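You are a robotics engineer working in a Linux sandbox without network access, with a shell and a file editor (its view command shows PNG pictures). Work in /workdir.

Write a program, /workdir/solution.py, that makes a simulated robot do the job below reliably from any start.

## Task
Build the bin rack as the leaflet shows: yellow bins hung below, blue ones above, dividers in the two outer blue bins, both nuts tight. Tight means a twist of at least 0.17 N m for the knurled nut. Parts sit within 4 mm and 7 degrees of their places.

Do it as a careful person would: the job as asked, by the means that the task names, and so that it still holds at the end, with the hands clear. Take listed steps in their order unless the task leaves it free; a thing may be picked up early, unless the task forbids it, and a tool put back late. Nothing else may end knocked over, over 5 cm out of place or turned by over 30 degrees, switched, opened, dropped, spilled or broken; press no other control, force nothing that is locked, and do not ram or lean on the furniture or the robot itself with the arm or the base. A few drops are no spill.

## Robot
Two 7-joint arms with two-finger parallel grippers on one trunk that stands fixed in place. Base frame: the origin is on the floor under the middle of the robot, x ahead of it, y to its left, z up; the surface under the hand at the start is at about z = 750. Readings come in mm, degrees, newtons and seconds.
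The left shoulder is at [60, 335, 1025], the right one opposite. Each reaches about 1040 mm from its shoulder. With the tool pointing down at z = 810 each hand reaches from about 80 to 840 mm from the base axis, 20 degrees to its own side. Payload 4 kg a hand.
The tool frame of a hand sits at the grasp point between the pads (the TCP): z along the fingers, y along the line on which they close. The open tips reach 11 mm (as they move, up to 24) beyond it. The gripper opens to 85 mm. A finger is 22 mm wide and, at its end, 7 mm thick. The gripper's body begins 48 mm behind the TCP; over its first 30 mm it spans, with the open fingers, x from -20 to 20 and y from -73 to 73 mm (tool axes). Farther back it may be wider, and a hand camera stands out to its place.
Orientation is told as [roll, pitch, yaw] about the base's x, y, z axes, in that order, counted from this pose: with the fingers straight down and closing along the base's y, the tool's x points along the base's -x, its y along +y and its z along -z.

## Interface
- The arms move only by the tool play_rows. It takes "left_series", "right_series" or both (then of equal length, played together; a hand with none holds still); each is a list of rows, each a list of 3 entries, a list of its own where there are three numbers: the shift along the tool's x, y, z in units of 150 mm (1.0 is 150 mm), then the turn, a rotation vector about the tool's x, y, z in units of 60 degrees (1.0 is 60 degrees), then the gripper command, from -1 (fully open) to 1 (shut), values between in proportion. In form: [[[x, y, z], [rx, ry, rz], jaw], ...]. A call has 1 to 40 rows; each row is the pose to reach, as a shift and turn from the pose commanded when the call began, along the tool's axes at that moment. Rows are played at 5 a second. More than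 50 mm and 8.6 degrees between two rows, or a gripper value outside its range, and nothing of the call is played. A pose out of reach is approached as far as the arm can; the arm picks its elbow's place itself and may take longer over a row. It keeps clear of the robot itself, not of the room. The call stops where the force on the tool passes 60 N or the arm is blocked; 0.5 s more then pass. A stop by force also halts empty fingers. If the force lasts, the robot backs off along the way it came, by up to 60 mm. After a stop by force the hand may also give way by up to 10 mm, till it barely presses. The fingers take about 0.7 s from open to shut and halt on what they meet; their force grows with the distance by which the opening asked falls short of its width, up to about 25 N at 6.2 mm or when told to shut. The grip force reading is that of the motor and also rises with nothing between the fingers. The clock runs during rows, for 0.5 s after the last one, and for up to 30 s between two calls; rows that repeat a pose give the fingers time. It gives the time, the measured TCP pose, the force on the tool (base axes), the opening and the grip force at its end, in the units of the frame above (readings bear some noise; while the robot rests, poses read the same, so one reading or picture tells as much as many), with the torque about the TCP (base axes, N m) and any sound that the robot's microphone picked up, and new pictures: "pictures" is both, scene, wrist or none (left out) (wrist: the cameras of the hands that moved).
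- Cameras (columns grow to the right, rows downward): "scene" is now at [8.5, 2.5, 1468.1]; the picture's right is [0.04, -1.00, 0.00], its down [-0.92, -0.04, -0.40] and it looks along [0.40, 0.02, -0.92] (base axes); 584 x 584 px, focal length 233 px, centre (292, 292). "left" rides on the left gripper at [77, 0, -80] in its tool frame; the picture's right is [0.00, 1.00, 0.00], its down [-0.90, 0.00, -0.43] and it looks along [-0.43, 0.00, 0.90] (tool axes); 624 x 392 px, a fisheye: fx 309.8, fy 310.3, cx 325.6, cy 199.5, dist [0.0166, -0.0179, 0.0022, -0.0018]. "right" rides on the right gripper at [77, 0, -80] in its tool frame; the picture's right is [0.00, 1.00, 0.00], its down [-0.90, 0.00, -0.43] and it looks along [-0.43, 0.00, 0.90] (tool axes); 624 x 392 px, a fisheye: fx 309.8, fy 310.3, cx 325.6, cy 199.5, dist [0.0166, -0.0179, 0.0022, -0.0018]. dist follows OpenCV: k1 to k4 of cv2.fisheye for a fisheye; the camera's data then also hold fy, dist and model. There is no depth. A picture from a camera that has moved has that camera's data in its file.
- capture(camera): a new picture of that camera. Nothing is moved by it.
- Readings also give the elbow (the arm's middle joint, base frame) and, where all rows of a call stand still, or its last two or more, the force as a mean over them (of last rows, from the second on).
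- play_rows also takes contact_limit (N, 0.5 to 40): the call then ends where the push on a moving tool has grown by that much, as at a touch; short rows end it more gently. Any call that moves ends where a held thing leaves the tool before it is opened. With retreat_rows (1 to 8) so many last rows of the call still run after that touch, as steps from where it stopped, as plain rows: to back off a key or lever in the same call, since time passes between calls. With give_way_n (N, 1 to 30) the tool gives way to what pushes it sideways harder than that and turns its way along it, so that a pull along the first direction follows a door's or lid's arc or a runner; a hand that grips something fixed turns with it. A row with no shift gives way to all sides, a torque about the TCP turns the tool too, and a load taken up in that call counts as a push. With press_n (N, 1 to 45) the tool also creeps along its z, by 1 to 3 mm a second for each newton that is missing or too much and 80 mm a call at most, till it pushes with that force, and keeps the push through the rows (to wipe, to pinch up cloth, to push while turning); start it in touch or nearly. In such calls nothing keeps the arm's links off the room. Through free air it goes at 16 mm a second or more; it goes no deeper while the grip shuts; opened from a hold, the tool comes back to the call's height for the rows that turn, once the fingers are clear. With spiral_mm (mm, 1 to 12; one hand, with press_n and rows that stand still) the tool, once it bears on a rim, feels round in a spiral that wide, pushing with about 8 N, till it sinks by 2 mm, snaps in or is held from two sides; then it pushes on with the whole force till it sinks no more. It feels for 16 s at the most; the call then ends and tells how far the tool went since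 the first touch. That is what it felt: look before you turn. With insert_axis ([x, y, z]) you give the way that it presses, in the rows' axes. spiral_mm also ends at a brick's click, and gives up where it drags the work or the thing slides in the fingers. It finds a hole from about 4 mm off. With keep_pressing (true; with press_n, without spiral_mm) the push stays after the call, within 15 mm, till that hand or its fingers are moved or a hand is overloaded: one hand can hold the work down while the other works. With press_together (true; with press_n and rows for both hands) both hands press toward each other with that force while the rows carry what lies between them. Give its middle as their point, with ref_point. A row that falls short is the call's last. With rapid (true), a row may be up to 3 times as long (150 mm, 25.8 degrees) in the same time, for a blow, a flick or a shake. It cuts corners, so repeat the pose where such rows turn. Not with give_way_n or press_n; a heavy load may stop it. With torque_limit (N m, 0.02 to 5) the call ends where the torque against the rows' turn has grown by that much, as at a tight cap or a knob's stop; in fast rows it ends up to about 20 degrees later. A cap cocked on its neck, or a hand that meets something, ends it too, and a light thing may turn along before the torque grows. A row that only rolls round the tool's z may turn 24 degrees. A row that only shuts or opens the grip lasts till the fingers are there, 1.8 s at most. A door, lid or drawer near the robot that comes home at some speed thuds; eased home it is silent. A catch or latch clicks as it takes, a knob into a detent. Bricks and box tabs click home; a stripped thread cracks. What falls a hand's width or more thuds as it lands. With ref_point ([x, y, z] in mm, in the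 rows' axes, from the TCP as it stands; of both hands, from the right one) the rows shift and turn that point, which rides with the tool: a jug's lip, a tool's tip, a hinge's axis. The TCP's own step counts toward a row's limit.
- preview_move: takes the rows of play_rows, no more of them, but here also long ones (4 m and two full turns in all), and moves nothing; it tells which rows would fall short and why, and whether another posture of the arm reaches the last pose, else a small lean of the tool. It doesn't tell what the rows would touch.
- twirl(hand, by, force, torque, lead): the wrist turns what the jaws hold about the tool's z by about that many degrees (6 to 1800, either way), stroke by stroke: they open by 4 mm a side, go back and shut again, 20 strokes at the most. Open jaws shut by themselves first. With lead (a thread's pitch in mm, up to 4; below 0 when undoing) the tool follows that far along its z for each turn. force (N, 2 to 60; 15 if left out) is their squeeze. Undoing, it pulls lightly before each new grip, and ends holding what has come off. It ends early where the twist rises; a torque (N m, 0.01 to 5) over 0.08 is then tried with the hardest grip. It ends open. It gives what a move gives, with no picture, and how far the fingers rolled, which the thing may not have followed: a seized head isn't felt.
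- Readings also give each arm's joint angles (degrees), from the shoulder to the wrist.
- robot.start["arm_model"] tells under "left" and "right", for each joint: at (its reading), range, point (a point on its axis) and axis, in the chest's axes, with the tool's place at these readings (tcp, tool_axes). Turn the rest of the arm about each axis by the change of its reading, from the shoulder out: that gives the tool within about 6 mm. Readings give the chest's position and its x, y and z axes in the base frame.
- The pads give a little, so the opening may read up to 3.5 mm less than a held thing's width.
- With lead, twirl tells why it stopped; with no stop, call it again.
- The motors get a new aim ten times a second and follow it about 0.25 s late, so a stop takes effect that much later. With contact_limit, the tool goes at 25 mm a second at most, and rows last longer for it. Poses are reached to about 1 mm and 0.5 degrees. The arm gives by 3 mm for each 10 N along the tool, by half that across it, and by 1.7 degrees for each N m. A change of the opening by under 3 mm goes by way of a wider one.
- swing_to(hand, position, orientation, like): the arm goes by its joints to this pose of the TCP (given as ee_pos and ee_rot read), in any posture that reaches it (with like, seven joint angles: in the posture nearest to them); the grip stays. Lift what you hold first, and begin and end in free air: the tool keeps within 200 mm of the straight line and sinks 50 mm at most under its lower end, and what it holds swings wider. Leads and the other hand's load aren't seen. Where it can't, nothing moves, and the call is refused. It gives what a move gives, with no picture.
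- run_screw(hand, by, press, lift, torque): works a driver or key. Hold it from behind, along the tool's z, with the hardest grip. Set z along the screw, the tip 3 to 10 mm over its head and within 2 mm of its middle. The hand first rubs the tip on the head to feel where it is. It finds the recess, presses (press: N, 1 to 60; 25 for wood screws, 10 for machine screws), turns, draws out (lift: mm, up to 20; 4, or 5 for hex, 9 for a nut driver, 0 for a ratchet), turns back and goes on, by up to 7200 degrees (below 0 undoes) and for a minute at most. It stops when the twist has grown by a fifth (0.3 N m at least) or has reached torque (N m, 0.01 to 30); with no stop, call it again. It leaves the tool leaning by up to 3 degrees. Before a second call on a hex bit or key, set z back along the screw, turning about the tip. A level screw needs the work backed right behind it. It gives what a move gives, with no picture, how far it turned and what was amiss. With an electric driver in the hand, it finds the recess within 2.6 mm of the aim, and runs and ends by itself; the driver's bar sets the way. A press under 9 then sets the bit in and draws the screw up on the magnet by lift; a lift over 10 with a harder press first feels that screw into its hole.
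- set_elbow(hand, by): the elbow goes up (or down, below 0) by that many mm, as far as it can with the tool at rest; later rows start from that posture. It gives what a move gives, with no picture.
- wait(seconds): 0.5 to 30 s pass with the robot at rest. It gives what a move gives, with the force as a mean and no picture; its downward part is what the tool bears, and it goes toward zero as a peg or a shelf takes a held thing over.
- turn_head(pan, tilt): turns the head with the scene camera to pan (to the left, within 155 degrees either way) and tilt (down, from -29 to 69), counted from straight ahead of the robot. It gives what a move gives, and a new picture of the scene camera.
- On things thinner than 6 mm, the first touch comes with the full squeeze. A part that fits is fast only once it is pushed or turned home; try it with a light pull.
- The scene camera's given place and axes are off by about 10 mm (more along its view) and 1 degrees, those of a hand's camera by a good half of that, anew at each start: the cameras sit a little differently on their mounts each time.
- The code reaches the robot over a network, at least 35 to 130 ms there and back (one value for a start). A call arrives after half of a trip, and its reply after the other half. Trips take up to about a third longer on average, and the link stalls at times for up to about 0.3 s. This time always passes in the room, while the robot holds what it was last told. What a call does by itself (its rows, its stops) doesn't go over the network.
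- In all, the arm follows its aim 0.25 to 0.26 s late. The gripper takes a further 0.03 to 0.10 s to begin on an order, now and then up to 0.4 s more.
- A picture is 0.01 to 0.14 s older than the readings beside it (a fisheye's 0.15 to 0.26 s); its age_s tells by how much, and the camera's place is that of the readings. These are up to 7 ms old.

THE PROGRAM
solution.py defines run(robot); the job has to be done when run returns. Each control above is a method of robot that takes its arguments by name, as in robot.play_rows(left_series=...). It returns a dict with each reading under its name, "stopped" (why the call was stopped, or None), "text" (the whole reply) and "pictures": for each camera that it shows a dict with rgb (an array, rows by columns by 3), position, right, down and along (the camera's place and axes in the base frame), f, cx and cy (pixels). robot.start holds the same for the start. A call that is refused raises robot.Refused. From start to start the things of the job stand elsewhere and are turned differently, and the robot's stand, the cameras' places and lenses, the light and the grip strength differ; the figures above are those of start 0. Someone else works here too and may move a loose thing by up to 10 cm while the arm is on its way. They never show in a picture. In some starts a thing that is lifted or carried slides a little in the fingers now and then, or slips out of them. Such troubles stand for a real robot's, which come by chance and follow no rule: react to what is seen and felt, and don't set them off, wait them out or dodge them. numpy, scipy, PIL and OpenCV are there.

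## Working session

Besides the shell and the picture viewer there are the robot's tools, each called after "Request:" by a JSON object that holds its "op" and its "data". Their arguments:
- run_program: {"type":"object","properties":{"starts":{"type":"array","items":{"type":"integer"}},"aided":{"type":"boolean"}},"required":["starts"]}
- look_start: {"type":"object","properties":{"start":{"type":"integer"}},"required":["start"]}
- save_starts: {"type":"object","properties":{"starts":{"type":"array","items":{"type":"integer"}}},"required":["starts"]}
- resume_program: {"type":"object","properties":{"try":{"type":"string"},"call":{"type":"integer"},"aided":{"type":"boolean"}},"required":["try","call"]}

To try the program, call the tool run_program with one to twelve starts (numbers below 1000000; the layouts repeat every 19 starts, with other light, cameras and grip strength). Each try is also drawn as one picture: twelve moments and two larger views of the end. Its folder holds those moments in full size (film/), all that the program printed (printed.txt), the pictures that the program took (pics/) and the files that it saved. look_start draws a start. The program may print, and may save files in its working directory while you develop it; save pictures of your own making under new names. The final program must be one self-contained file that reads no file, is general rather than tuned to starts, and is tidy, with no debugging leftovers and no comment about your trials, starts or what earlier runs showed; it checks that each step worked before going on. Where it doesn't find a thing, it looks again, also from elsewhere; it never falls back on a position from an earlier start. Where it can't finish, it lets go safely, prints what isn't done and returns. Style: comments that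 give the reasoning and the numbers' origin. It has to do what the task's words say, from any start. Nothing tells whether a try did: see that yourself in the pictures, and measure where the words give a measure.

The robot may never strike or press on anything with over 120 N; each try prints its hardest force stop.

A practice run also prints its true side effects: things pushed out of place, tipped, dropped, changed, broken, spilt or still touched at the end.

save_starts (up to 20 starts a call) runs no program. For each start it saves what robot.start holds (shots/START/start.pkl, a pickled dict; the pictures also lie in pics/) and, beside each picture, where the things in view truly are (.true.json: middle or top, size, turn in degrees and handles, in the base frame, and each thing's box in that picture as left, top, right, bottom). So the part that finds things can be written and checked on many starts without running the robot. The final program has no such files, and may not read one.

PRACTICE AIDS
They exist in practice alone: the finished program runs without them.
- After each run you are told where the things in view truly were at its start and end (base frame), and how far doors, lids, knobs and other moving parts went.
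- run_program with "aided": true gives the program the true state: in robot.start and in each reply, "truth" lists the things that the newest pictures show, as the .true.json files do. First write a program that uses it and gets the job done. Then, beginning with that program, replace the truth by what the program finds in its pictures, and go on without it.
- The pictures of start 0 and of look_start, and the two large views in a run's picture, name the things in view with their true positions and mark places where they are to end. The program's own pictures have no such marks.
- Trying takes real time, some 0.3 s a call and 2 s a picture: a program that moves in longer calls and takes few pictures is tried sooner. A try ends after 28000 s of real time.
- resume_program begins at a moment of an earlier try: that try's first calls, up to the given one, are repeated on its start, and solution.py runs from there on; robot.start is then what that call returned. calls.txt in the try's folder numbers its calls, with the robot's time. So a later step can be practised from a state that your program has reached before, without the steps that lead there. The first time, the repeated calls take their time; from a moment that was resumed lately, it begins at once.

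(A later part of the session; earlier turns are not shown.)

```bash
cd /workdir; cat src/p6_fit.py src/p7_find.py
```

```text
# ----------------------------------------------------------------------------
# Fitting models to the edges in pictures
# ----------------------------------------------------------------------------
FULL_CONTRAST = 0.15  # an edge this strong counts fully


class Grid:
    """A level patch of the room as a picture: columns along x, rows along y."""

    def __init__(self, centre, half_size, pitch):
        self.pitch = pitch
        self.origin = np.asarray(centre, float) - half_size
        self.size = tuple(8 * int(np.ceil(2 * half / pitch / 8)) for half in half_size)

    def place(self, column, row):
        return self.origin + self.pitch * np.array([column, row], float)

    def points(self, z, every=1):
        x, y = (self.pitch * (np.arange(0, n, every) + (every - 1) / 2) + o for n, o in zip(self.size, self.origin))
        return np.stack(np.broadcast_arrays(x[None], y[:, None], float(z)), -1)

    def pixels(self, view, z):
        """Where the patch, at height z, lies in a view, and where the view shows it."""
        pixels = cv2.resize(view.project(self.points(z, 4)).astype(np.float32), self.size)
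        return pixels, view.sample(pixels, clear_pixels(view)) > 0.99


def clear_pixels(view):
    """The part of a picture that shows the room rather than the fingers or the lens's rim."""
    if view.clear is None:
        height, width = view.rgb.shape[:2]
        view.clear = view.shows(np.dstack(np.meshgrid(np.arange(width), np.arange(height)))).astype(np.float32)
        for solid in gripper_shape(round(view.opening), False).solids:
            corners = solid.corners.copy()
            corners[:, 2] = np.maximum(corners[:, 2], -62)  # farther back they are out of the picture
            outline = cv2.convexHull(view.project(apply(view.tool, corners)).astype(np.int32))
            cv2.fillConvexPoly(view.clear, outline, 0)
            cv2.polylines(view.clear, [outline], True, 0, 9)
    return view.clear


def in_sight(view, points, blockers):
    """Which points the view shows, past the fingers and the other parts."""
    seen = view.shows(view.project(points))
    fingers = gripper_shape(round(view.opening), False)
    for shape, T, grow in [(fingers, view.tool, 0.8)] + [(p.shape, p.pose, 0.3) for p in blockers]:
        if not seen.any():
            break
        back = inverse(T)
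        starts, eye = apply(back, points[seen]), apply(back, view.eye)
        way = eye - starts
        share = np.clip(((shape.middle - starts) * way).sum(1) / (way * way).sum(1), 0, 1)
        near = np.linalg.norm(starts + share[:, None] * way - shape.middle, axis=1) < shape.radius + 1
        if near.any():
            starts = starts[near] + 1.5 * unit(way[near])
            seen[np.flatnonzero(seen)[near]] = ~shape.crosses(starts, eye + 0 * starts, grow)
    return seen


class Sight:
    """The edge samples of one shape that one view shows, and how well the picture bears them out."""

    def __init__(self, view, shape, index, outline):
        self.view = view
        self.points, self.tangents = shape.points[index], shape.tangents[index]
        # Inner edges are often faint or doubled, so the outline counts more.
        self.weights = np.where(outline, 1.0, 0.4) * np.minimum(1, shape.lengths[index] / 2.5)

    @classmethod
    def of_part(cls, view, part, blockers):
        index, outline = part.shape.visible(apply(inverse(part.pose), view.eye))
        seen = in_sight(view, apply(part.pose, part.shape.points[index]), [b for b in blockers if b is not part])
        return cls(view, part.shape, index[seen], outline[seen])

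    @classmethod
    def of_pads(cls, view):
        """The ends of the finger pads, where they stand out against the room."""
        pads = pad_shape(round(view.opening, 1))
        index, outline = pads.visible(apply(inverse(view.tool), view.eye))
        points = pads.points[index]
        free = (outline & (points[:, 2] > tip_depth(view.opening) - 24)
                & (np.abs(points[:, 1]) < view.opening / 2 + 6))
        return cls(view, pads, index[free], outline[free])

    def equations(self, T, blur):
        """Points, their pull (pixels per mm of shift), the misfits and their weights.

        blur, in pixels, is how far off an edge may be and still be taken for the model's.
        """
        view, points = self.view, apply(T, self.points)
        pixels, across, offsets, contrast = view.edges_near(points, self.tangents @ T[:3, :3].T,
                                                            np.ceil(max(3, 2.2 * blur)))
        belief = np.minimum(contrast / FULL_CONTRAST, 1) * np.exp(-offsets ** 2 / (2 * blur ** 2))
        total = belief.sum(1)
        self.support = belief.max(1)
        pull = np.stack([((view.project(points + 0.01 * e) - pixels) * across).sum(1) / 0.01 for e in np.eye(3)], 1)
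        return points, pull, (belief * offsets).sum(1) / (total + 1e-9), self.weights * total / (total + 0.1)


def twist_columns(points, pull, centre):
    return np.c_[pull, np.radians(np.cross(points - centre, pull))]


def fit(part, views, blockers, spread, blurs=(3, 2, 1.4, 1, 0.7, 0.7), frame=None, riders=()):
    """Moves the part onto the edges in the views and gives the share of its edges that they bear out.

    spread: how far its pose may be off (mm and degrees), along and about the axes of frame,
    or else the base's axes through its middle.  The riders move with it and their edges count too.
    """
    frame = pose(part.middle) if frame is None else frame
    group = {member: member.pose for member in (part, *riders)}
    basis = np.kron(np.eye(2), frame[:3, :3]) * np.asarray(spread, float)
    moved, sights, part.seen = np.zeros(6), [], 0.0
    for step, blur in enumerate(blurs):
        if step % 3 == 0:
            sights = [(member, Sight.of_part(view, member, blockers)) for member in group for view in views]
            sights = [(member, sight) for member, sight in sights if len(sight.points) > 4]
            if not sights:
                return 0.0
        H, g = np.zeros((6, 6)), np.zeros(6)
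        for member, sight in sights:
            points, pull, misfit, weight = sight.equations(member.pose, blur)
            J = twist_columns(points, pull, frame[:3, 3] + basis[:3] @ moved) @ basis
            H += J.T @ (J * weight[:, None])
            g += J.T @ (weight * misfit)
        # Neighbouring samples share their errors, hence a noise of 1.5 pixels; the soft
        # matching holds a step back, hence the 1.3.
        moved += 1.3 * np.linalg.solve(H / 1.5 ** 2 + np.eye(6), g / 1.5 ** 2 - moved)
        for member, first in group.items():
            member.pose = nudged(first, basis @ moved, frame[:3, 3])
    part.seen = sum(sight.weights.sum() for _, sight in sights)
    return sum(sight.weights @ sight.support for _, sight in sights) / part.seen


def find_mount(views):
    """A first guess of the camera's place on the tool, from where the pads show."""
    sights = [Sight.of_pads(view) for view in views]
    best = np.zeros(3)
    for pitch, count in ((2.0, 7), (0.7, 3)):  # the camera may be some 12 mm off its given place
        shifts = best + pitch * np.array(list(itertools.product(range(-count, count + 1), repeat=3)))
        score = 0
        for sight in sights:
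            view = sight.view
            light = np.log(cv2.GaussianBlur(view.image.mean(2), (0, 0), 1.3 * pitch) + 15)
            slope = np.dstack([cv2.Sobel(light, -1, 1, 0), cv2.Sobel(light, -1, 0, 1)]) * pitch
            points = apply(view.tool, sight.points[::2])
            along = unit(view.project(points + sight.tangents[::2] @ view.tool[:3, :3].T) - view.project(points))
            found = view.sample(view.project(points - (shifts @ view.tool[:3, :3].T)[:, None]), slope)
            score = score + np.minimum(np.abs(found[..., 0] * along[:, 1] - found[..., 1] * along[:, 0]), 2).mean(1)
        best = shifts[np.argmax(score)]
    return shifted(MOUNT, best)


def matched_rays(views):
    """Pairs of rays, in camera axes, to the same spots in two views: (view, view, rays, rays)."""
    sift, found = cv2.SIFT_create(1500, contrastThreshold=0.02), []
    for view in views:
        # Laid flat on the table, a spot looks much the same from anywhere.
        grid = Grid(view.on_plane([view.centre[0], 130.0], TABLE_Z)[:2], (420, 420), 1.3)
        pixels, valid = grid.pixels(view, TABLE_Z + 25)
        grey = view.sample(pixels).mean(2)
        grey = np.clip(128 * (grey / max(np.median(grey[valid]), 1)) ** 0.7, 0, 255).astype(np.uint8)
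        spots, codes = sift.detectAndCompute(grey, cv2.erode(valid.astype(np.uint8), np.ones((9, 9))))
        if len(spots) > 10:
            spots = view.sample(np.array([[s.pt for s in spots]]), pixels)[0]
            found.append((view, view.camera_rays(spots), codes))
    pairs = []
    for (a, rays_a, codes_a), (b, rays_b, codes_b) in itertools.combinations(found, 2):
        good = [(m.queryIdx, m.trainIdx) for m, n in cv2.BFMatcher().knnMatch(codes_a, codes_b, 2)
                if m.distance < 0.75 * n.distance]
        if good and np.linalg.norm(a.eye - b.eye) > 60:
            i, j = np.array(good).T
            pairs.append((a, b, rays_a[i], rays_b[j]))
    return pairs


def crossings(pairs):
    """Where the matched rays pass each other, how far apart, and the sine of their angle."""
    columns = []
    for a, b, rays_a, rays_b in pairs:
        u, v, base = rays_a @ a.camera[:3, :3].T, rays_b @ b.camera[:3, :3].T, b.eye - a.eye
        normal = np.cross(u, v)
        sine = np.maximum(np.linalg.norm(normal, axis=1), 1e-3)
        depth = (np.cross(base, v) * normal).sum(1) / sine ** 2
        columns.append((a.eye + u * depth[:, None], normal @ base / sine, sine))
    return (np.concatenate(c) for c in zip(*columns))


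def level_mount(mount, views, pairs):
    """Turns the camera about the pads, which it already sees aright, till matched rays meet."""
    def turned(angles):
        trial = nudged(mount, np.r_[0, 0, 0, angles], np.array([0.0, 0.0, 15.0]))
        for view in views:
            view.set_mount(trial)
        return trial

    turned(np.zeros(3))
    points, apart, sine = crossings(pairs)
    likely = (np.abs(apart) < 15) & (sine > 0.15) & (np.abs(points[:, 2] - TABLE_Z - 100) < 130)

    def misfit(angles):
        turned(angles)
        return np.r_[list(crossings(pairs))[1][likely], angles]

    return turned(least_squares(misfit, np.zeros(3), loss="cauchy", f_scale=1.5, diff_step=1e-3).x)


def calibrate(mount, views, parts, blurs=(3, 2.5, 2, 1.5, 1.2, 1, 0.8, 0.7, 0.7)):
    """The camera's pose on the tool at which the pads and the parts agree best in all views."""
    size = 6 + 6 * len(parts)
    # A step's cost: the mount and the parts may move, but by a few mm and degrees at a time.
    damping = np.diag(np.tile([0.3, 0.3, 0.3, 1.0, 1.0, 1.0], len(parts) + 1))
    for step, blur in enumerate(blurs):
        for view in views:
            view.set_mount(mount)
        if step % 3 == 0:
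            sights = [(None, Sight.of_pads(view)) for view in views]
            sights += [(i, Sight.of_part(view, part, parts)) for view in views for i, part in enumerate(parts)
                       if np.linalg.norm(part.middle - view.eye) < 480]
        H, g = damping.copy(), np.zeros(size)
        for i, sight in sights:
            if len(sight.points) < 5:
                continue
            view = sight.view
            points, pull, misfit, weight = sight.equations(view.tool if i is None else parts[i].pose, blur)
            J, columns = -twist_columns(points, pull, view.eye) @ np.kron(np.eye(2), view.camera[:3, :3]), np.arange(6)
            if i is not None:
                J, columns = np.c_[J, twist_columns(points, pull, parts[i].middle)], np.r_[0:6, 6 * i + 6:6 * i + 12]
            H[np.ix_(columns, columns)] += J.T @ (J * weight[:, None])
            g[columns] += J.T @ (weight * misfit)
        steps = 1.3 * np.linalg.solve(H, g).reshape(-1, 6)
        mount = mount @ pose(steps[0, :3], turn(*steps[0, 3:]))
        for part, change in zip(parts, steps[1:]):
            part.pose = nudged(part.pose, change, part.middle)
    for view in views:
        view.set_mount(mount)
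    return mount


# ----------------------------------------------------------------------------
# Finding the parts
# ----------------------------------------------------------------------------
# How each part can lie: turns from upright, the usual way first.
RESTS = {"foot": [turn()],
         "bin": [turn(), turn(y=90), turn(y=-90), turn(y=180), turn(x=-78)],
         "rail": [turn(), turn(x=90)],
         "sign": [turn(), turn(x=102)],
         "sleeve": [turn(), turn(x=90)],
         "nut": [turn(), turn(x=180), turn(x=90)],
         "divider": [turn(), turn(x=90)],
         "full holder": [turn()]}
# A true find has at least this share of its edges borne out; chance fits stay below it.
LEAST_SCORE = {"foot": 0.4, "bin": 0.4, "rail": 0.5, "sign": 0.45, "sleeve": 0.45, "nut": 0.45,
               "divider": 0.45, "full holder": 0.3}
ROUND = ("sleeve", "nut")
GROUNDS = (TABLE_Z, TABLE_Z + 8)  # the table and the boards on it


def colour_share(view, colour):
    """A picture of how surely each pixel has that colour (0 to 1)."""
    if colour not in view.colours:
        r, g, b = cv2.split(view.image)
        top = np.maximum(np.maximum(r, g), b) + 10
        # The brighter quarter of a picture is mostly the table, which serves as white.
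        light = top / np.percentile(top[clear_pixels(view) > 0][::7], 75)
        chroma = 1 - (np.minimum(np.minimum(r, g), b) + 10) / top
        # Each ramp runs from what the wood and the table reach under a colour cast to what the part shows.
        measure, none, full = {"yellow": ((np.minimum(r, g) - b) / top, 0.28, 0.42),
                               "blue": ((b - np.maximum(r, g)) / top, 0.2, 0.4),
                               "red": ((r - np.maximum(g, b) - np.abs(g - b)) / top, 0.25, 0.42),
                               "black": (np.maximum(light, chroma), 0.55, 0.35),
                               "dark": (np.maximum(light, 1.7 * chroma), 0.95, 0.7),
                               "grey": (chroma, 0.5, 0.3),
                               "pale": (np.maximum(chroma, 1.15 - light), 0.7, 0.5)}[colour]
        view.colours[colour] = np.clip((measure - none) / (full - none), 0, 1).astype(np.float32)
    return view.colours[colour]


def colour_agreement(part, views, blockers):
    """How much of the part's body shows its colour."""
    points, shares = apply(part.pose, part.shape.core), [np.zeros(1)]
    for view in views:
        seen = in_sight(view, points, [b for b in blockers if b is not part])
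        if seen.any():
            shares.append(view.sample(view.project(points[seen])[None], colour_share(view, part.colour))[0])
    return np.concatenate(shares).mean()


def resting(kind, R, x, y, ground):
    return pose([x, y, ground - (SHAPES[kind].corners @ R.T)[:, 2].min()], R)


def overlap(a, b, depth=1.5):
    """Whether two parts reach into each other."""
    if np.linalg.norm(a.middle - b.middle) > a.shape.radius + b.shape.radius:
        return False
    inside = b.shape.distance(apply(inverse(b.pose) @ a.pose, a.shape.core)) < -depth
    return inside.any() or np.linalg.norm(a.middle - b.middle) < 0.8 * min(a.shape.radius, b.shape.radius, 20)


class Search:
    """Several views laid over each other on level planes: what lies in a plane comes out sharp."""

    def __init__(self, views, centre, half_size):
        self.views = views
        self.fine = Grid(centre, half_size, 1.5)
        self.grid = Grid(np.add(centre, 0.75), half_size, 3.0)
        self.maps = {}

    def _blend(self, z, picture_of):
        total, weights = 0, 1e-3
        for view in self.views:
            pixels, valid = self.fine.pixels(view, z)
            if valid.any():
                # Near and steep views are sharper, and less of the plane is hidden from them.
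                way = view.eye - self.fine.points(z, 4)
                weight = ((way[..., 2] * 350 / (way * way).sum(-1)).clip(0, 1.3) ** 4).astype(np.float32)
                weight = cv2.resize(weight, self.fine.size) * cv2.erode(valid.astype(np.float32), None)
                total, weights = total + picture_of(view, pixels) * weight, weights + weight
        return total / (weights + 0.03) + np.zeros(self.fine.size[::-1], np.float32)

    def _coarse(self, image, blur):
        image = cv2.GaussianBlur(image, (0, 0), blur)
        scale = np.array([[2, 0, 0.5], [0, 2, 0.5]], float)
        return cv2.warpAffine(image, scale, self.grid.size, flags=cv2.INTER_LINEAR | cv2.WARP_INVERSE_MAP)

    def edges(self, z):
        """Edge directions as doubled angles, so that both sides of an edge count alike."""
        def directions(view, pixels):
            flat = view.sample(pixels)
            dx, dy = cv2.Sobel(flat, -1, 1, 0), cv2.Sobel(flat, -1, 0, 1)
            add = np.ones((1, 3), np.float32)
            doubled = cv2.transform(dx * dx - dy * dy, add) + 2j * cv2.transform(dx * dy, add)
            return doubled / (np.abs(doubled) + (0.3 * cv2.transform(flat, add) + 30) ** 2)

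        key = 4 * round(z / 4)
        if key not in self.maps:
            field = self._blend(key, directions).astype(np.complex64)
            self.maps[key] = self._coarse(field.real.copy(), 1.2) + 1j * self._coarse(field.imag.copy(), 1.2)
        return self.maps[key]

    def colour(self, colour, z):
        key = (colour, 8 * round(z / 8))
        if key not in self.maps:
            self.maps[key] = self._coarse(self._blend(key[1], lambda v, p: v.sample(p, colour_share(v, colour))), 1.0)
        return self.maps[key]

    def _correlate(self, image, offsets, weights):
        """For every place, the weighted sum of the image at these offsets from it."""
        cells, which = np.unique(np.round(offsets / self.grid.pitch).astype(int), axis=0, return_inverse=True)
        summed = np.zeros(len(cells), image.dtype)
        np.add.at(summed, which.ravel(), weights)
        reach = np.abs(cells).max()
        rows, columns = image.shape
        total = np.zeros(image.shape, np.float32)
        for layer, factors in ((image.real, summed.real), (image.imag, summed.imag))[:1 + np.iscomplexobj(image)]:
            layer = np.pad(layer, reach)
            for (i, j), factor in zip(cells + reach, factors):
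                cv2.scaleAdd(layer[j:j + rows, i:i + columns], float(factor), total, total)
        return total

    def candidates(self, kind, colour, R, count):
        """The likeliest poses of a part lying that way, by its level edges and its colour."""
        shape = SHAPES[kind]
        T = resting(kind, R, 0, 0, 0)
        T[:2, 3] -= apply(T, shape.middle)[:2]
        weights = np.zeros(len(shape.points))
        for eye in ((0, 0, 2000), (400, 0, 900), (-400, 0, 900), (0, 400, 900), (0, -400, 900)):
            index, outline = shape.visible(apply(inverse(T), eye))
            weights[index] += np.where(outline, 1.0, 0.4) * shape.lengths[index]
        points, tangents = apply(T, shape.points), shape.tangents @ R.T
        weights *= (np.abs(tangents[:, 2]) < 0.3) & (points[:, 2] < 60)
        # Edges across a long part are few, yet they alone fix its place along its length.
        across = np.abs(tangents[:, 1]) > 0.7
        weights[across] *= np.sqrt(weights[~across].sum() / weights[across].sum())
        weights = -weights / weights.sum() * (tangents[:, 0] + 1j * tangents[:, 1]) ** 2
        levels = 6 * np.round(points[:, 2] / 6)
        layers = [(weights != 0) & (levels == z) for z in np.unique(levels[weights != 0])]
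        core = apply(T, shape.core)
        upright_round = kind in ROUND and abs(R[2, 2]) > 0.5
        span = 360 if kind in ("foot", "bin") or abs(R[2, 2]) < 0.5 else 180
        best = np.full(self.grid.size[::-1], -1.0, np.float32)
        choice = np.zeros(best.shape + (2,), np.float32)
        for yaw in [0] if upright_round else np.arange(0, span, min(15, np.degrees(5 / shape.radius))):
            Z = turn(z=yaw)
            tint = self._correlate(self.colour(colour, TABLE_Z + 4 + np.median(core[:, 2])), (core @ Z.T)[:, :2],
                                   np.full(len(core), 1 / len(core)))
            for ground in GROUNDS:
                score = tint * sum(self._correlate(self.edges(ground + points[m, 2].mean()), (points[m] @ Z.T)[:, :2],
                                                   weights[m] * np.exp(2j * np.radians(yaw))) for m in layers)
                choice[score > best] = yaw, ground
                best = np.maximum(best, score)
        peaks = np.argwhere((best == ndimage.maximum_filter(best, 5)) & (best > 0.02))
        peaks = sorted(map(tuple, peaks), key=lambda p: -best[p])[:count]
        return [(best[p], pose([*self.grid.place(p[1], p[0]), choice[p][1]], turn(z=choice[p][0])) @ T) for p in peaks]

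    def nearest_views(self, part):
        """The closest views, all of one hand: the two arms' readings differ by a mm or two."""
        views = [v for v in self.views if in_sight(v, part.middle[None], [])[0]] or self.views
        views.sort(key=lambda v: np.linalg.norm(v.eye - part.middle))
        return [v for v in views if v.hand is views[0].hand][:6]

    def judge(self, kind, colour, T, known):
        """Fits a part there, also turned end for end or over, and keeps the better way."""
        middle = SHAPES[kind].middle
        twins = {"bin": [turn(z=180)], "foot": [turn(z=180)], "nut": [turn(x=180)]}.get(kind, [])
        ways = [Part(kind, T @ pose(middle - R @ middle, R), colour) for R in [turn()] + twins]
        for part in ways:
            views = self.nearest_views(part)
            tilt = {"bin": 5.0, "foot": 0.1}.get(kind, 1.0)  # a bin may rest on a board's edge
            part.score = fit(part, views, known, (4, 4, 3, tilt, tilt, 3), (2.5, 2, 1.5, 1.2, 1, 0.8))
            part.score *= colour_agreement(part, views, known)
        if kind == "foot":  # the plate is the same either way round: only the posts tell
            return max(ways, key=lambda foot: self.post_support(foot, known))
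        return max(ways, key=lambda part: part.score)

    def post_support(self, foot, known):
        shares = [np.zeros(1)]
        for view in self.views:
            sight = Sight.of_part(view, foot, known)
            high = sight.points[:, 2] > COLLAR_TOP - 1
            if high.any():
                sight.equations(foot.pose, 1.5)
                shares.append(sight.support[high])
        return np.concatenate(shares).mean()

    def find(self, kind, colour, count, known):
        """Up to count parts of a kind that are none of the known ones, the surest first."""
        judged, found = [], []
        for number, R in enumerate(RESTS[kind]):
            fresh = [T for _, T in self.candidates(kind, colour or COLOURS[kind], R, 40)
                     if not any(overlap(Part(kind, T), other) for other in known)]
            judged += [self.judge(kind, colour, T, known) for T in fresh[:count + (6 if "holder" in kind else 2)]]
            found = []
            for part in sorted(judged, key=lambda p: -p.score):
                if part.score > LEAST_SCORE[kind] and not any(overlap(part, other) for other in known + found):
                    found.append(part)
            # Other ways of lying are tried only while a find is missing or doubtful.
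            if len(found) >= count and found[count - 1].score > LEAST_SCORE[kind] + 0.06:
                break
        return found[:count]

    def clutter(self, pairs, parts):
        """Points of things that stand in the room and are no parts of the kit."""
        points, apart, sine = crossings(pairs)
        points = points[(np.abs(apart) < 2) & (sine > 0.2) & (points[:, 2] > TABLE_Z + 30) & (points[:, 2] < 1080)]
        for part in parts:
            points = points[part.shape.distance(apply(inverse(part.pose), points)) > 25]
        # A false match stands alone; a printed thing gives a crowd of points.
        distinct = np.unique(np.round(points / 6), axis=0) * 6
        crowd = (np.linalg.norm(distinct[:, None] - distinct, axis=2) < 35).sum(1)
        found = [distinct[crowd >= 5]]
        # Big plain bins give no matches, but all views agree on their colour.
        for colour, z in itertools.product(("yellow", "blue"), TABLE_Z + np.arange(30, 160, 24)):
            solid = ndimage.binary_opening(self.colour(colour, z) > 0.75, np.ones((31, 31)))
            skin = solid & ~ndimage.binary_erosion(solid, iterations=2)
            found.append(self.grid.points(z)[skin][::6])
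        return np.vstack(found)


KIT = (("foot", None, 1), ("bin", "yellow", 4), ("bin", "blue", 4), ("nut", None, 2), ("sleeve", None, 2),
       ("sign", None, 1), ("rail", None, 2), ("full holder", None, 1))
```

```bash
cd /workdir; cat src/p85_seat.py src/p8_plan.py
```

```text
# ----------------------------------------------------------------------------
# Feeling a held part down into its seat
# ----------------------------------------------------------------------------
LONG = ("rail", "sign")


def search_path(round_):
    """Sideways offsets about a mm apart: a spiral, or for a slot first to and fro across it."""
    turns = np.linspace(0, 3.5, 300)
    path = 1.3 * turns[:, None] * np.c_[np.cos(2 * np.pi * turns), np.sin(2 * np.pi * turns)]
    if not round_:
        across = np.interp(np.linspace(0, 4, 200), range(5), [0, 2, -3, 4, 0])
        path = np.vstack([np.c_[0 * across, across], path[70:] * [0.8, 1]])
    run = np.r_[0, np.cumsum(np.linalg.norm(np.diff(path, axis=0), axis=1))]
    return path[np.searchsorted(run, np.arange(1.0, run[-1], 1.0))]


class Seating:
    """The clearances are finer than the arm's steps, so the part goes down in short legs.

    After each the steady load is read (a call's own contact stop also trips on harmless clicks).
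    Heights count from the seat; the shift is x, y and yaw in the seat's frame.
    """

    def __init__(self, hand, seat, observe, note):
        self.hand, self.seat, self.observe, self.note = hand, seat, observe, note
        self.kind = hand.load.kind
        self.shift, self.idle = np.zeros(3), np.zeros(6)

    @property
    def height(self):
        return (self.hand.aim @ self.hand.grip)[2, 3] - self.seat[2, 3]

    def move(self, height, step, **options):
        x, y, yaw = self.shift
        goal = self.seat @ pose([x, y, height], turn(z=yaw)) @ inverse(self.hand.grip)
        stop = self.hand.play(line(self.hand.aim, goal, step), rest=3, **options)
        if stop and "as was asked" not in stop:
            raise Setback(stop)
        self.hand.check_hold()
        self.note("leg", height, self.shift, stop, np.round(self.load()[:3], 1), self.load()[3:], np.round(self.bearing(), 1))

    def weigh(self):
        """Notes the load in free air, which all later readings are counted from."""
        self.hand.rig.call("wait", seconds=1.5)
        self.idle = np.r_[self.hand.read("force"), self.hand.read("moment")]

    def load(self):
        """Force (N) and torque (N m) on the part, about its origin, in the seat's axes."""
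        force, moment = (np.r_[self.hand.read("force"), self.hand.read("moment")] - self.idle).reshape(2, 3)
        moment = moment + np.cross(self.hand.tool[:3, 3] - self.hand.load.pose[:3, 3], force) / 1000
        return np.r_[force @ self.seat[:3, :3], moment @ self.seat[:3, :3]]

    def bearing(self):
        """How hard each end is held up, as a share of the least push that counts.

        A long part turns between the pads at 0.17 N m, so one end never bears much over 1 N.
        """
        load = self.load()
        if self.kind in LONG:
            return (load[2] / 2 + np.array([1, -1]) * load[4] * 500 / POST_X) / 0.7
        return np.full(2, load[2] / 2.2)

    def give_way(self):
        """Follows a sideways push; hand and grip together yield about 0.3 mm a newton."""
        load = self.load()
        step = np.r_[0.3 * load[:2] * (np.abs(load[:2]) > 1.2), 0.0]
        if self.kind in LONG and abs(load[5]) > 0.06:
            step[2] = 2.5 * load[5]
        self.shift += np.clip(step, [-1, -1, -0.4], [1, 1, 0.4])
        return step.any()

    def search(self, end):
        """Slides the end that is held up about, still pressing, till it sinks."""
        centre, height = self.shift.copy(), self.height
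        for x, y in search_path(self.kind in ROUND):
            if self.kind in LONG:  # turn about the other end, which may be on its post already
                self.shift = centre + [x, y / 2, (2 * end - 1) * np.degrees(y / 2 / POST_X)]
            else:
                self.shift = centre + [x, y, 0]
            self.move(height, 0.6)
            if self.bearing()[end] < 0.7:
                return
            if np.linalg.norm(self.load()[:2]) > 7:  # held from the side: in, but wedged
                self.give_way()
                return
        raise Setback(f"the {self.hand.load} does not go in")

    def feel(self, bottom):
        """Down to a height, past whatever the part catches on."""
        for _ in range(60):
            if self.bearing().max() > 1:
                if self.give_way():
                    self.move(self.height, 0.6)
                if self.bearing().max() > 1:
                    self.search(int(np.argmax(self.bearing())))
                    self.observe()
            if self.height < bottom + 0.5:
                return
            self.give_way()
            self.move(max(self.height - 1.5, bottom), 0.8)
        raise Setback(f"the {self.hand.load} keeps catching")

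    def slide(self, bottom):
        """Down along the posts or slots, where only friction and wedging can hold it up."""
        for _ in range(30):
            if self.height < bottom + 0.5:
                return
            if self.load()[2] > 5 or (self.kind in LONG and abs(self.load()[4]) > 0.1):
                self.give_way()
                self.move(self.height + 2, 1)
                self.observe()
            self.give_way()
            self.move(max(self.height - 15, bottom), 4, contact_limit=10)
        raise Setback(f"the {self.hand.load} is wedged")

    def land(self):
        """The last few mm, till the seat bears the part."""
        while self.load()[2] < 2.5:
            if self.height < -5:
                raise Setback(f"nothing bears the {self.hand.load}")
            self.give_way()
            self.move(self.height - 1.2, 0.8)


# ----------------------------------------------------------------------------
# Planning: grasps, room and routes
# ----------------------------------------------------------------------------
X, Y, Z = np.eye(3)
ARMS_APART = 170.0  # the links are up to 110 mm thick, and the robot picks its elbows' places itself
STANDOFF = 70.0  # from this far back, the camera has the grasped spot in the middle of its picture


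class Grasp:
    """A way to hold a part: the tool's pose in the part's frame, and the openings that go with it."""

    def __init__(self, contact, closing, approach, width, depth, play, cost):
        axes = np.c_[np.cross(closing, approach), closing, approach]
        self.pose = pose(np.add(contact, approach * (depth - tip_depth(width))), axes)
        self.width, self.cost = width, cost
        self.wide, self.loose = round(min(width + 2 * play, 85)), round(width + 5)


def pinches(contact, closing, approach, width, depths, leans=(0, 15, 30), cost=0.0, plays=(9, 4)):
    """Grasps of one spot: leaning about the closing line, with the tips so deep beyond the spot."""
    return [Grasp(contact, flip * closing, turn(*(angle * closing)) @ approach, width, depth, play,
                  cost + 0.03 * abs(angle) + 0.5 * i + 0.7 * j)
            for angle in sorted({s * a for a in leans for s in (-1, 1)}) for flip in (-1, 1)
            for i, depth in enumerate(depths) for j, play in enumerate(plays)]


def all_grasps():
    """Each kind's grasps; those that cost 3 or more serve to pick up what has fallen over."""
    grasps = {kind: [] for kind in ("bin", "rail", "sign", "sleeve", "nut", "divider")}
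    grasps["bin"] += pinches((0, 35.9, 32), Y, -Z, 9.6, (9,))  # hook and back wall together
    grasps["bin"] += pinches((0, 8, 33), X, -Z, 53.8, (14, 6, 2), cost=0.5)
    grasps["bin"] += pinches((0, 0, 10), X, Z, 53.8, (12,), cost=3)
    grasps["bin"] += pinches((0, -22, 16), X, Y, 53.8, (10,), cost=3)
    grasps["bin"] += pinches((0, 20, 16), X, -Y, 53.8, (10,), cost=3)
    for s in (-1, 1):
        grasps["bin"] += pinches((s * 25.6, 17.5, 32), X, -Z, BIN_WALL, (8,), (0,), 1.0, (5,))
        grasps["bin"] += pinches((s * 25.6, -22, 29), X, -Z, BIN_WALL, (8,), (0, 15, 30), 1.5, (5,))
        grasps["bin"] += pinches((s * 16, 24, 19.7), Z, -s * X, 39.4, (8,), (0, 20), 3)
        for x in (-34, 34):
            grasps["rail"] += pinches((x, 0, 17.8), Z, s * Y, 35.6, (6, 4), (0,), 3)
        for x in (-119.5, 119.5):
            grasps["sign"] += pinches((x, 0, 13.25), Z, s * Y, 7.9, (5, 3), (0,), 3, (6,))
        grasps["divider"] += pinches((0, 0, 14), X, s * Y, 46.4, (0.9,), (0,), 3)
    for x in (0, -25, 25, -50, 50):
        grasps["rail"] += pinches((x, 0, 26), Y, -Z, 3.2, (11, 6), cost=abs(x) / 30)
        grasps["sign"] += pinches((x, 0, 40), Y, -Z, 3.4, (13, 7), cost=abs(x) / 30)
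    grasps["sleeve"] += pinches((0, 0, 24), Y, -Z, 19.6, (8, 3), (0, 30, 40), plays=(12, 5))
    grasps["sleeve"] += pinches((0, 0, 20), Y, -Z, 19.6, (2,), (50, 90), 3)
    grasps["nut"] += pinches((0, 0, 15), Y, -Z, 24, (5,), (0,), plays=(12, 5))
    grasps["nut"] += pinches((0, 0, 15), Y, -Z, 24, (3.5,), (15, 25), 0.5, (12, 5))
    grasps["nut"] += pinches((0, 0, 4), Y, Z, 15.8, (3,), (0, 15), 3)
    grasps["nut"] += pinches((0, 0, -2), Y, X, 15.8, (6,), (0,), 3)
    grasps["divider"] += pinches((0, 0, 37), Y, -Z, 2.8, (9,), plays=(7,))
    grasps["divider"] += pinches((0, 0, 43), X, -Z, 21.8, (2,), (0, 20), 2, (6,))
    return grasps


GRASPS = all_grasps()
SYMMETRIES = {"bin": [np.eye(4)],
              "nut": [pose(rotation=turn(z=a)) for a in range(0, 360, 15)],
              "sleeve": [pose([0, 0, z], turn(x=over) @ turn(z=a))
                         for z, over in ((0, 0), (35.7, 180)) for a in range(0, 360, 15)],
              **{kind: [np.eye(4), pose(rotation=turn(z=180))] for kind in ("rail", "sign", "divider")}}


def backed(tool, distance):
    return shifted(tool, -distance * tool[:3, 2])


def separation(shape, T, other, other_T, far=30.0):
    """The gap between two shapes, up to far: wherever convex solids meet, an edge of one is in the other."""
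    relative = inverse(T) @ other_T
    least = far
    for a, b, move in ((shape, other, relative), (other, shape, inverse(relative))):
        middle = apply(move, b.middle)
        if np.linalg.norm(middle - np.clip(middle, a.low, a.high)) > b.radius + far:
            return far
        points = apply(move, b.points)
        points = points[((points > a.low - far) & (points < a.high + far)).all(1)]
        if len(points):
            least = min(least, a.distance(points).min())
    return least


class World:
    """What is known to be where."""

    def __init__(self):
        self.parts, self.clutter = [], np.zeros((0, 3))

    def room(self, shape, T, ignore=()):
        """The gap between a shape and the nearest thing, up to 30 mm."""
        least = min([30.0] + [separation(shape, T, p.shape, p.pose) for p in self.parts if p not in ignore])
        points = apply(inverse(T), self.clutter)
        points = points[((points > shape.low - 40) & (points < shape.high + 40)).all(1)]
        # The clutter's points lie loosely on its surface, so it gets 10 mm more.
        return min(least, shape.distance(points).min() - 10) if len(points) else least

    def hand_cost(self, part, T, grasp, taking):
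        """What speaks against the hand's way in (taking) or out at a part at T; inf if it is barred."""
        tool = T @ grasp.pose
        gripper = gripper_shape(grasp.wide if taking else grasp.loose)
        ground = apply(T, part.shape.corners)[:, 2].min() if taking else TABLE_Z
        tips = apply(tool, gripper_shape(round(grasp.width)).corners)[:, 2]
        if tips.min() < min(ground, GROUNDS[1]) + 0.4:
            return np.inf
        ways = [(gripper, backed(tool, d)) for d in (0, 15, 35, STANDOFF)]
        if taking and min(separation(shape, at, part.shape, T) for shape, at in ways[:2]) < 0.3:
            return np.inf
        ways += [(gripper_shape(round(grasp.width)), shifted(tool, h * UP)) for h in (20, 50, 90)]
        least = 30.0
        for shape, at in ways:
            least = min(least, self.room(shape, at, [part]))
            if least < 1.2:
                return np.inf
        return 0.4 * max(0.0, 7 - least) + 0.04 * max(0.0, 20 - least)

    def stances(self, hand, part, T, grasp, rise):
        """A part at T looks the same turned by its symmetries: those poses with their cost in reach."""
        poses = np.array([T @ S for S in SYMMETRIES[part.kind]])
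        tools = poses @ grasp.pose
        steep = tools[:, 2, 2] < -0.55
        if not steep.any():
            return []
        poses, tools = poses[steep], tools[steep]
        lifted, back = tools.copy(), tools.copy()
        lifted[:, 2, 3] += rise
        back[:, :3, 3] -= STANDOFF * tools[:, :3, 2]
        margin = reach_margin(hand.name, np.concatenate([tools, lifted, back])).reshape(3, -1).min(0)
        costs = 0.12 * np.maximum(0, 25 - margin) + 0.3 * np.maximum(0, 14 - margin)
        return sorted([(c, P) for c, P, m in zip(costs, poses, margin) if m > 7], key=lambda pair: pair[0])

    def best_stance(self, stances, part, grasp, taking):
        best = (np.inf, None)
        for cost, T in stances:
            if cost >= best[0]:
                break
            best = min(best, (cost + self.hand_cost(part, T, grasp, taking), T), key=lambda pair: pair[0])
        return best

    def plan(self, hands, part, goal, rise, taking=True):
        """The best (cost, hand, grasp, pose to take it at, pose to put it at) for a direct move.

        With goal None only the taking counts, with taking False only the putting.
        """
        options = []
        for hand, grasp in itertools.product(hands, GRASPS[part.kind]):
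            take = self.stances(hand, part, part.pose, grasp, 45) if taking else [(0.0, None)]
            put = take and (self.stances(hand, part, goal, grasp, rise) if goal is not None else [(0.0, None)])
            if put:
                options.append((grasp.cost + take[0][0] + put[0][0], hand, grasp, take, put))
        plans = []
        for least, hand, grasp, take, put in sorted(options, key=lambda option: option[0]):
            if taking and goal is not None and plans and least >= plans[0][0]:
                break
            take_cost, at = self.best_stance(take, part, grasp, True) if taking else take[0]
            if take_cost < np.inf:
                put_cost, to = self.best_stance(put, part, grasp, False) if goal is not None else put[0]
                if put_cost < np.inf:
                    plans.append((grasp.cost + take_cost + put_cost, hand, grasp, at, to))
                    plans.sort(key=lambda plan: plan[0])
        return plans

    def route(self, hand, goal):
        """Poses by way of which the hand and its load get to goal, no higher than they must."""
        start, load = hand.aim, [hand.load] if hand.load else []
        bodies = [(gripper_shape(round(max(hand.opening, hand.order))), np.eye(4))]
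        bodies += [(part.shape, hand.grip) for part in load]
        other = hand.rig.other(hand)
        other_body = other.body

        def room(tool):
            gaps = [self.room(shape, tool @ T, load) for shape, T in bodies]
            gaps += [separation(shape, tool @ T, other_body.shape, other_body.pose) for shape, T in bodies]
            return min(gaps + [lowest(tool) - TABLE_Z - 25])  # pens and pegs stand up to 25 mm high

        def lowest(tool):
            return min(apply(tool @ T, shape.corners)[:, 2].min() for shape, T in bodies)

        # The ends may be nearer to things than the way between them.
        need_start, need_goal = min(room(start) - 1, 18), min(room(goal) - 1, 18)
        apart = min(ARMS_APART - 20, arms_apart(hand.name, start[None], other.name, other.tool)[0] - 5)
        shoulder = np.array([60.0, SIDE[hand.name] * 335.0, 0.0])
        for floor, pull in [(0, 0)] + list(itertools.product(range(830, 1040, 30), (0, 45, -45, 90))):
            vias = [shifted(T, max(0.0, floor - lowest(T)) * UP + pull * unit((shoulder - T[:3, 3]) * [1, 1, 0]))
                    for T in (start, goal)]
            legs = [sweep(hand.name, a, b, int(2 + max(gap(a, b)[0] / 20, count)))
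                    for a, b, count in ((start, vias[0], 0), (*vias, 24), (vias[1], goal, 0))]
            if reach_margin(hand.name, np.concatenate(legs)[2:]).min() < min(4, reach_margin(hand.name, start[None])[0]):
                continue
            if arms_apart(hand.name, np.concatenate(legs), other.name, other.tool).min() < apart:
                continue
            ends = [(need_start, start), (need_goal, goal)]
            if all(room(T) >= min([18] + [need + 0.15 * gap(T, end)[0] for need, end in ends])
                   for T in np.concatenate(legs)):
                return vias + [goal]
        return None

    def lookouts(self, hand, holds, distance):
        """Poses from which the hand's camera sees the other hand's load from the side, best first.

        holds: the poses that the other hand will take meanwhile; the first is the one to look at.
        """
        other, angles = hand.rig.other(hand), list(itertools.product(range(0, 360, 15), (22, 32, 45)))
        part, spot = other.load, holds[0][:3, 3]
        axes = [tool_axes(yaw, dip - 65) for yaw, dip in angles]  # the camera looks 25 degrees off the tool's z
        tools = np.array([pose(spot - R @ (distance * MOUNT[:3, 2] + MOUNT[:3, 3]), R) for R in axes])
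        looks, margin = tools[:, :3, :3] @ MOUNT[:3, 2], reach_margin(hand.name, tools)
        # The holding camera cannot tell what moves in the plane between the pads: look across that.
        costs = (4 * (1 - np.abs(looks @ other.tool[:3, 1])) + 0.08 * np.maximum(0, 30 - margin)
                 + 0.001 * np.linalg.norm(tools[:, :3, 3] - hand.aim[:3, 3], axis=1))
        possible = np.all([margin > 10] + [arms_apart(hand.name, tools, other.name, T) > ARMS_APART for T in holds], 0)
        gripper, holder, found = gripper_shape(10), other.body, []
        points = apply(holds[0] @ other.grip, part.shape.points[::3])
        for cost, T in sorted(zip(costs[possible], tools[possible]), key=lambda pair: pair[0]):
            if (apply(T, gripper.corners)[:, 2].min() > TABLE_Z + 50 and self.room(gripper, T, [part]) > 22
                    and all(separation(gripper, T, holder.shape, hold) > 22
                            and separation(gripper, T, part.shape, hold @ other.grip) > 22 for hold in holds)):
                eyes = apply(T, MOUNT[:3, 3]) + 0 * points
                hidden = np.any([p.shape.crosses(apply(inverse(p.pose), points), apply(inverse(p.pose), eyes))
                                 for p in self.parts + [holder] if p is not part], axis=0)
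                found.append((cost + 3 * hidden.mean(), T))
                if len(found) == 12:
                    break
        return sorted(found, key=lambda pair: pair[0])
```

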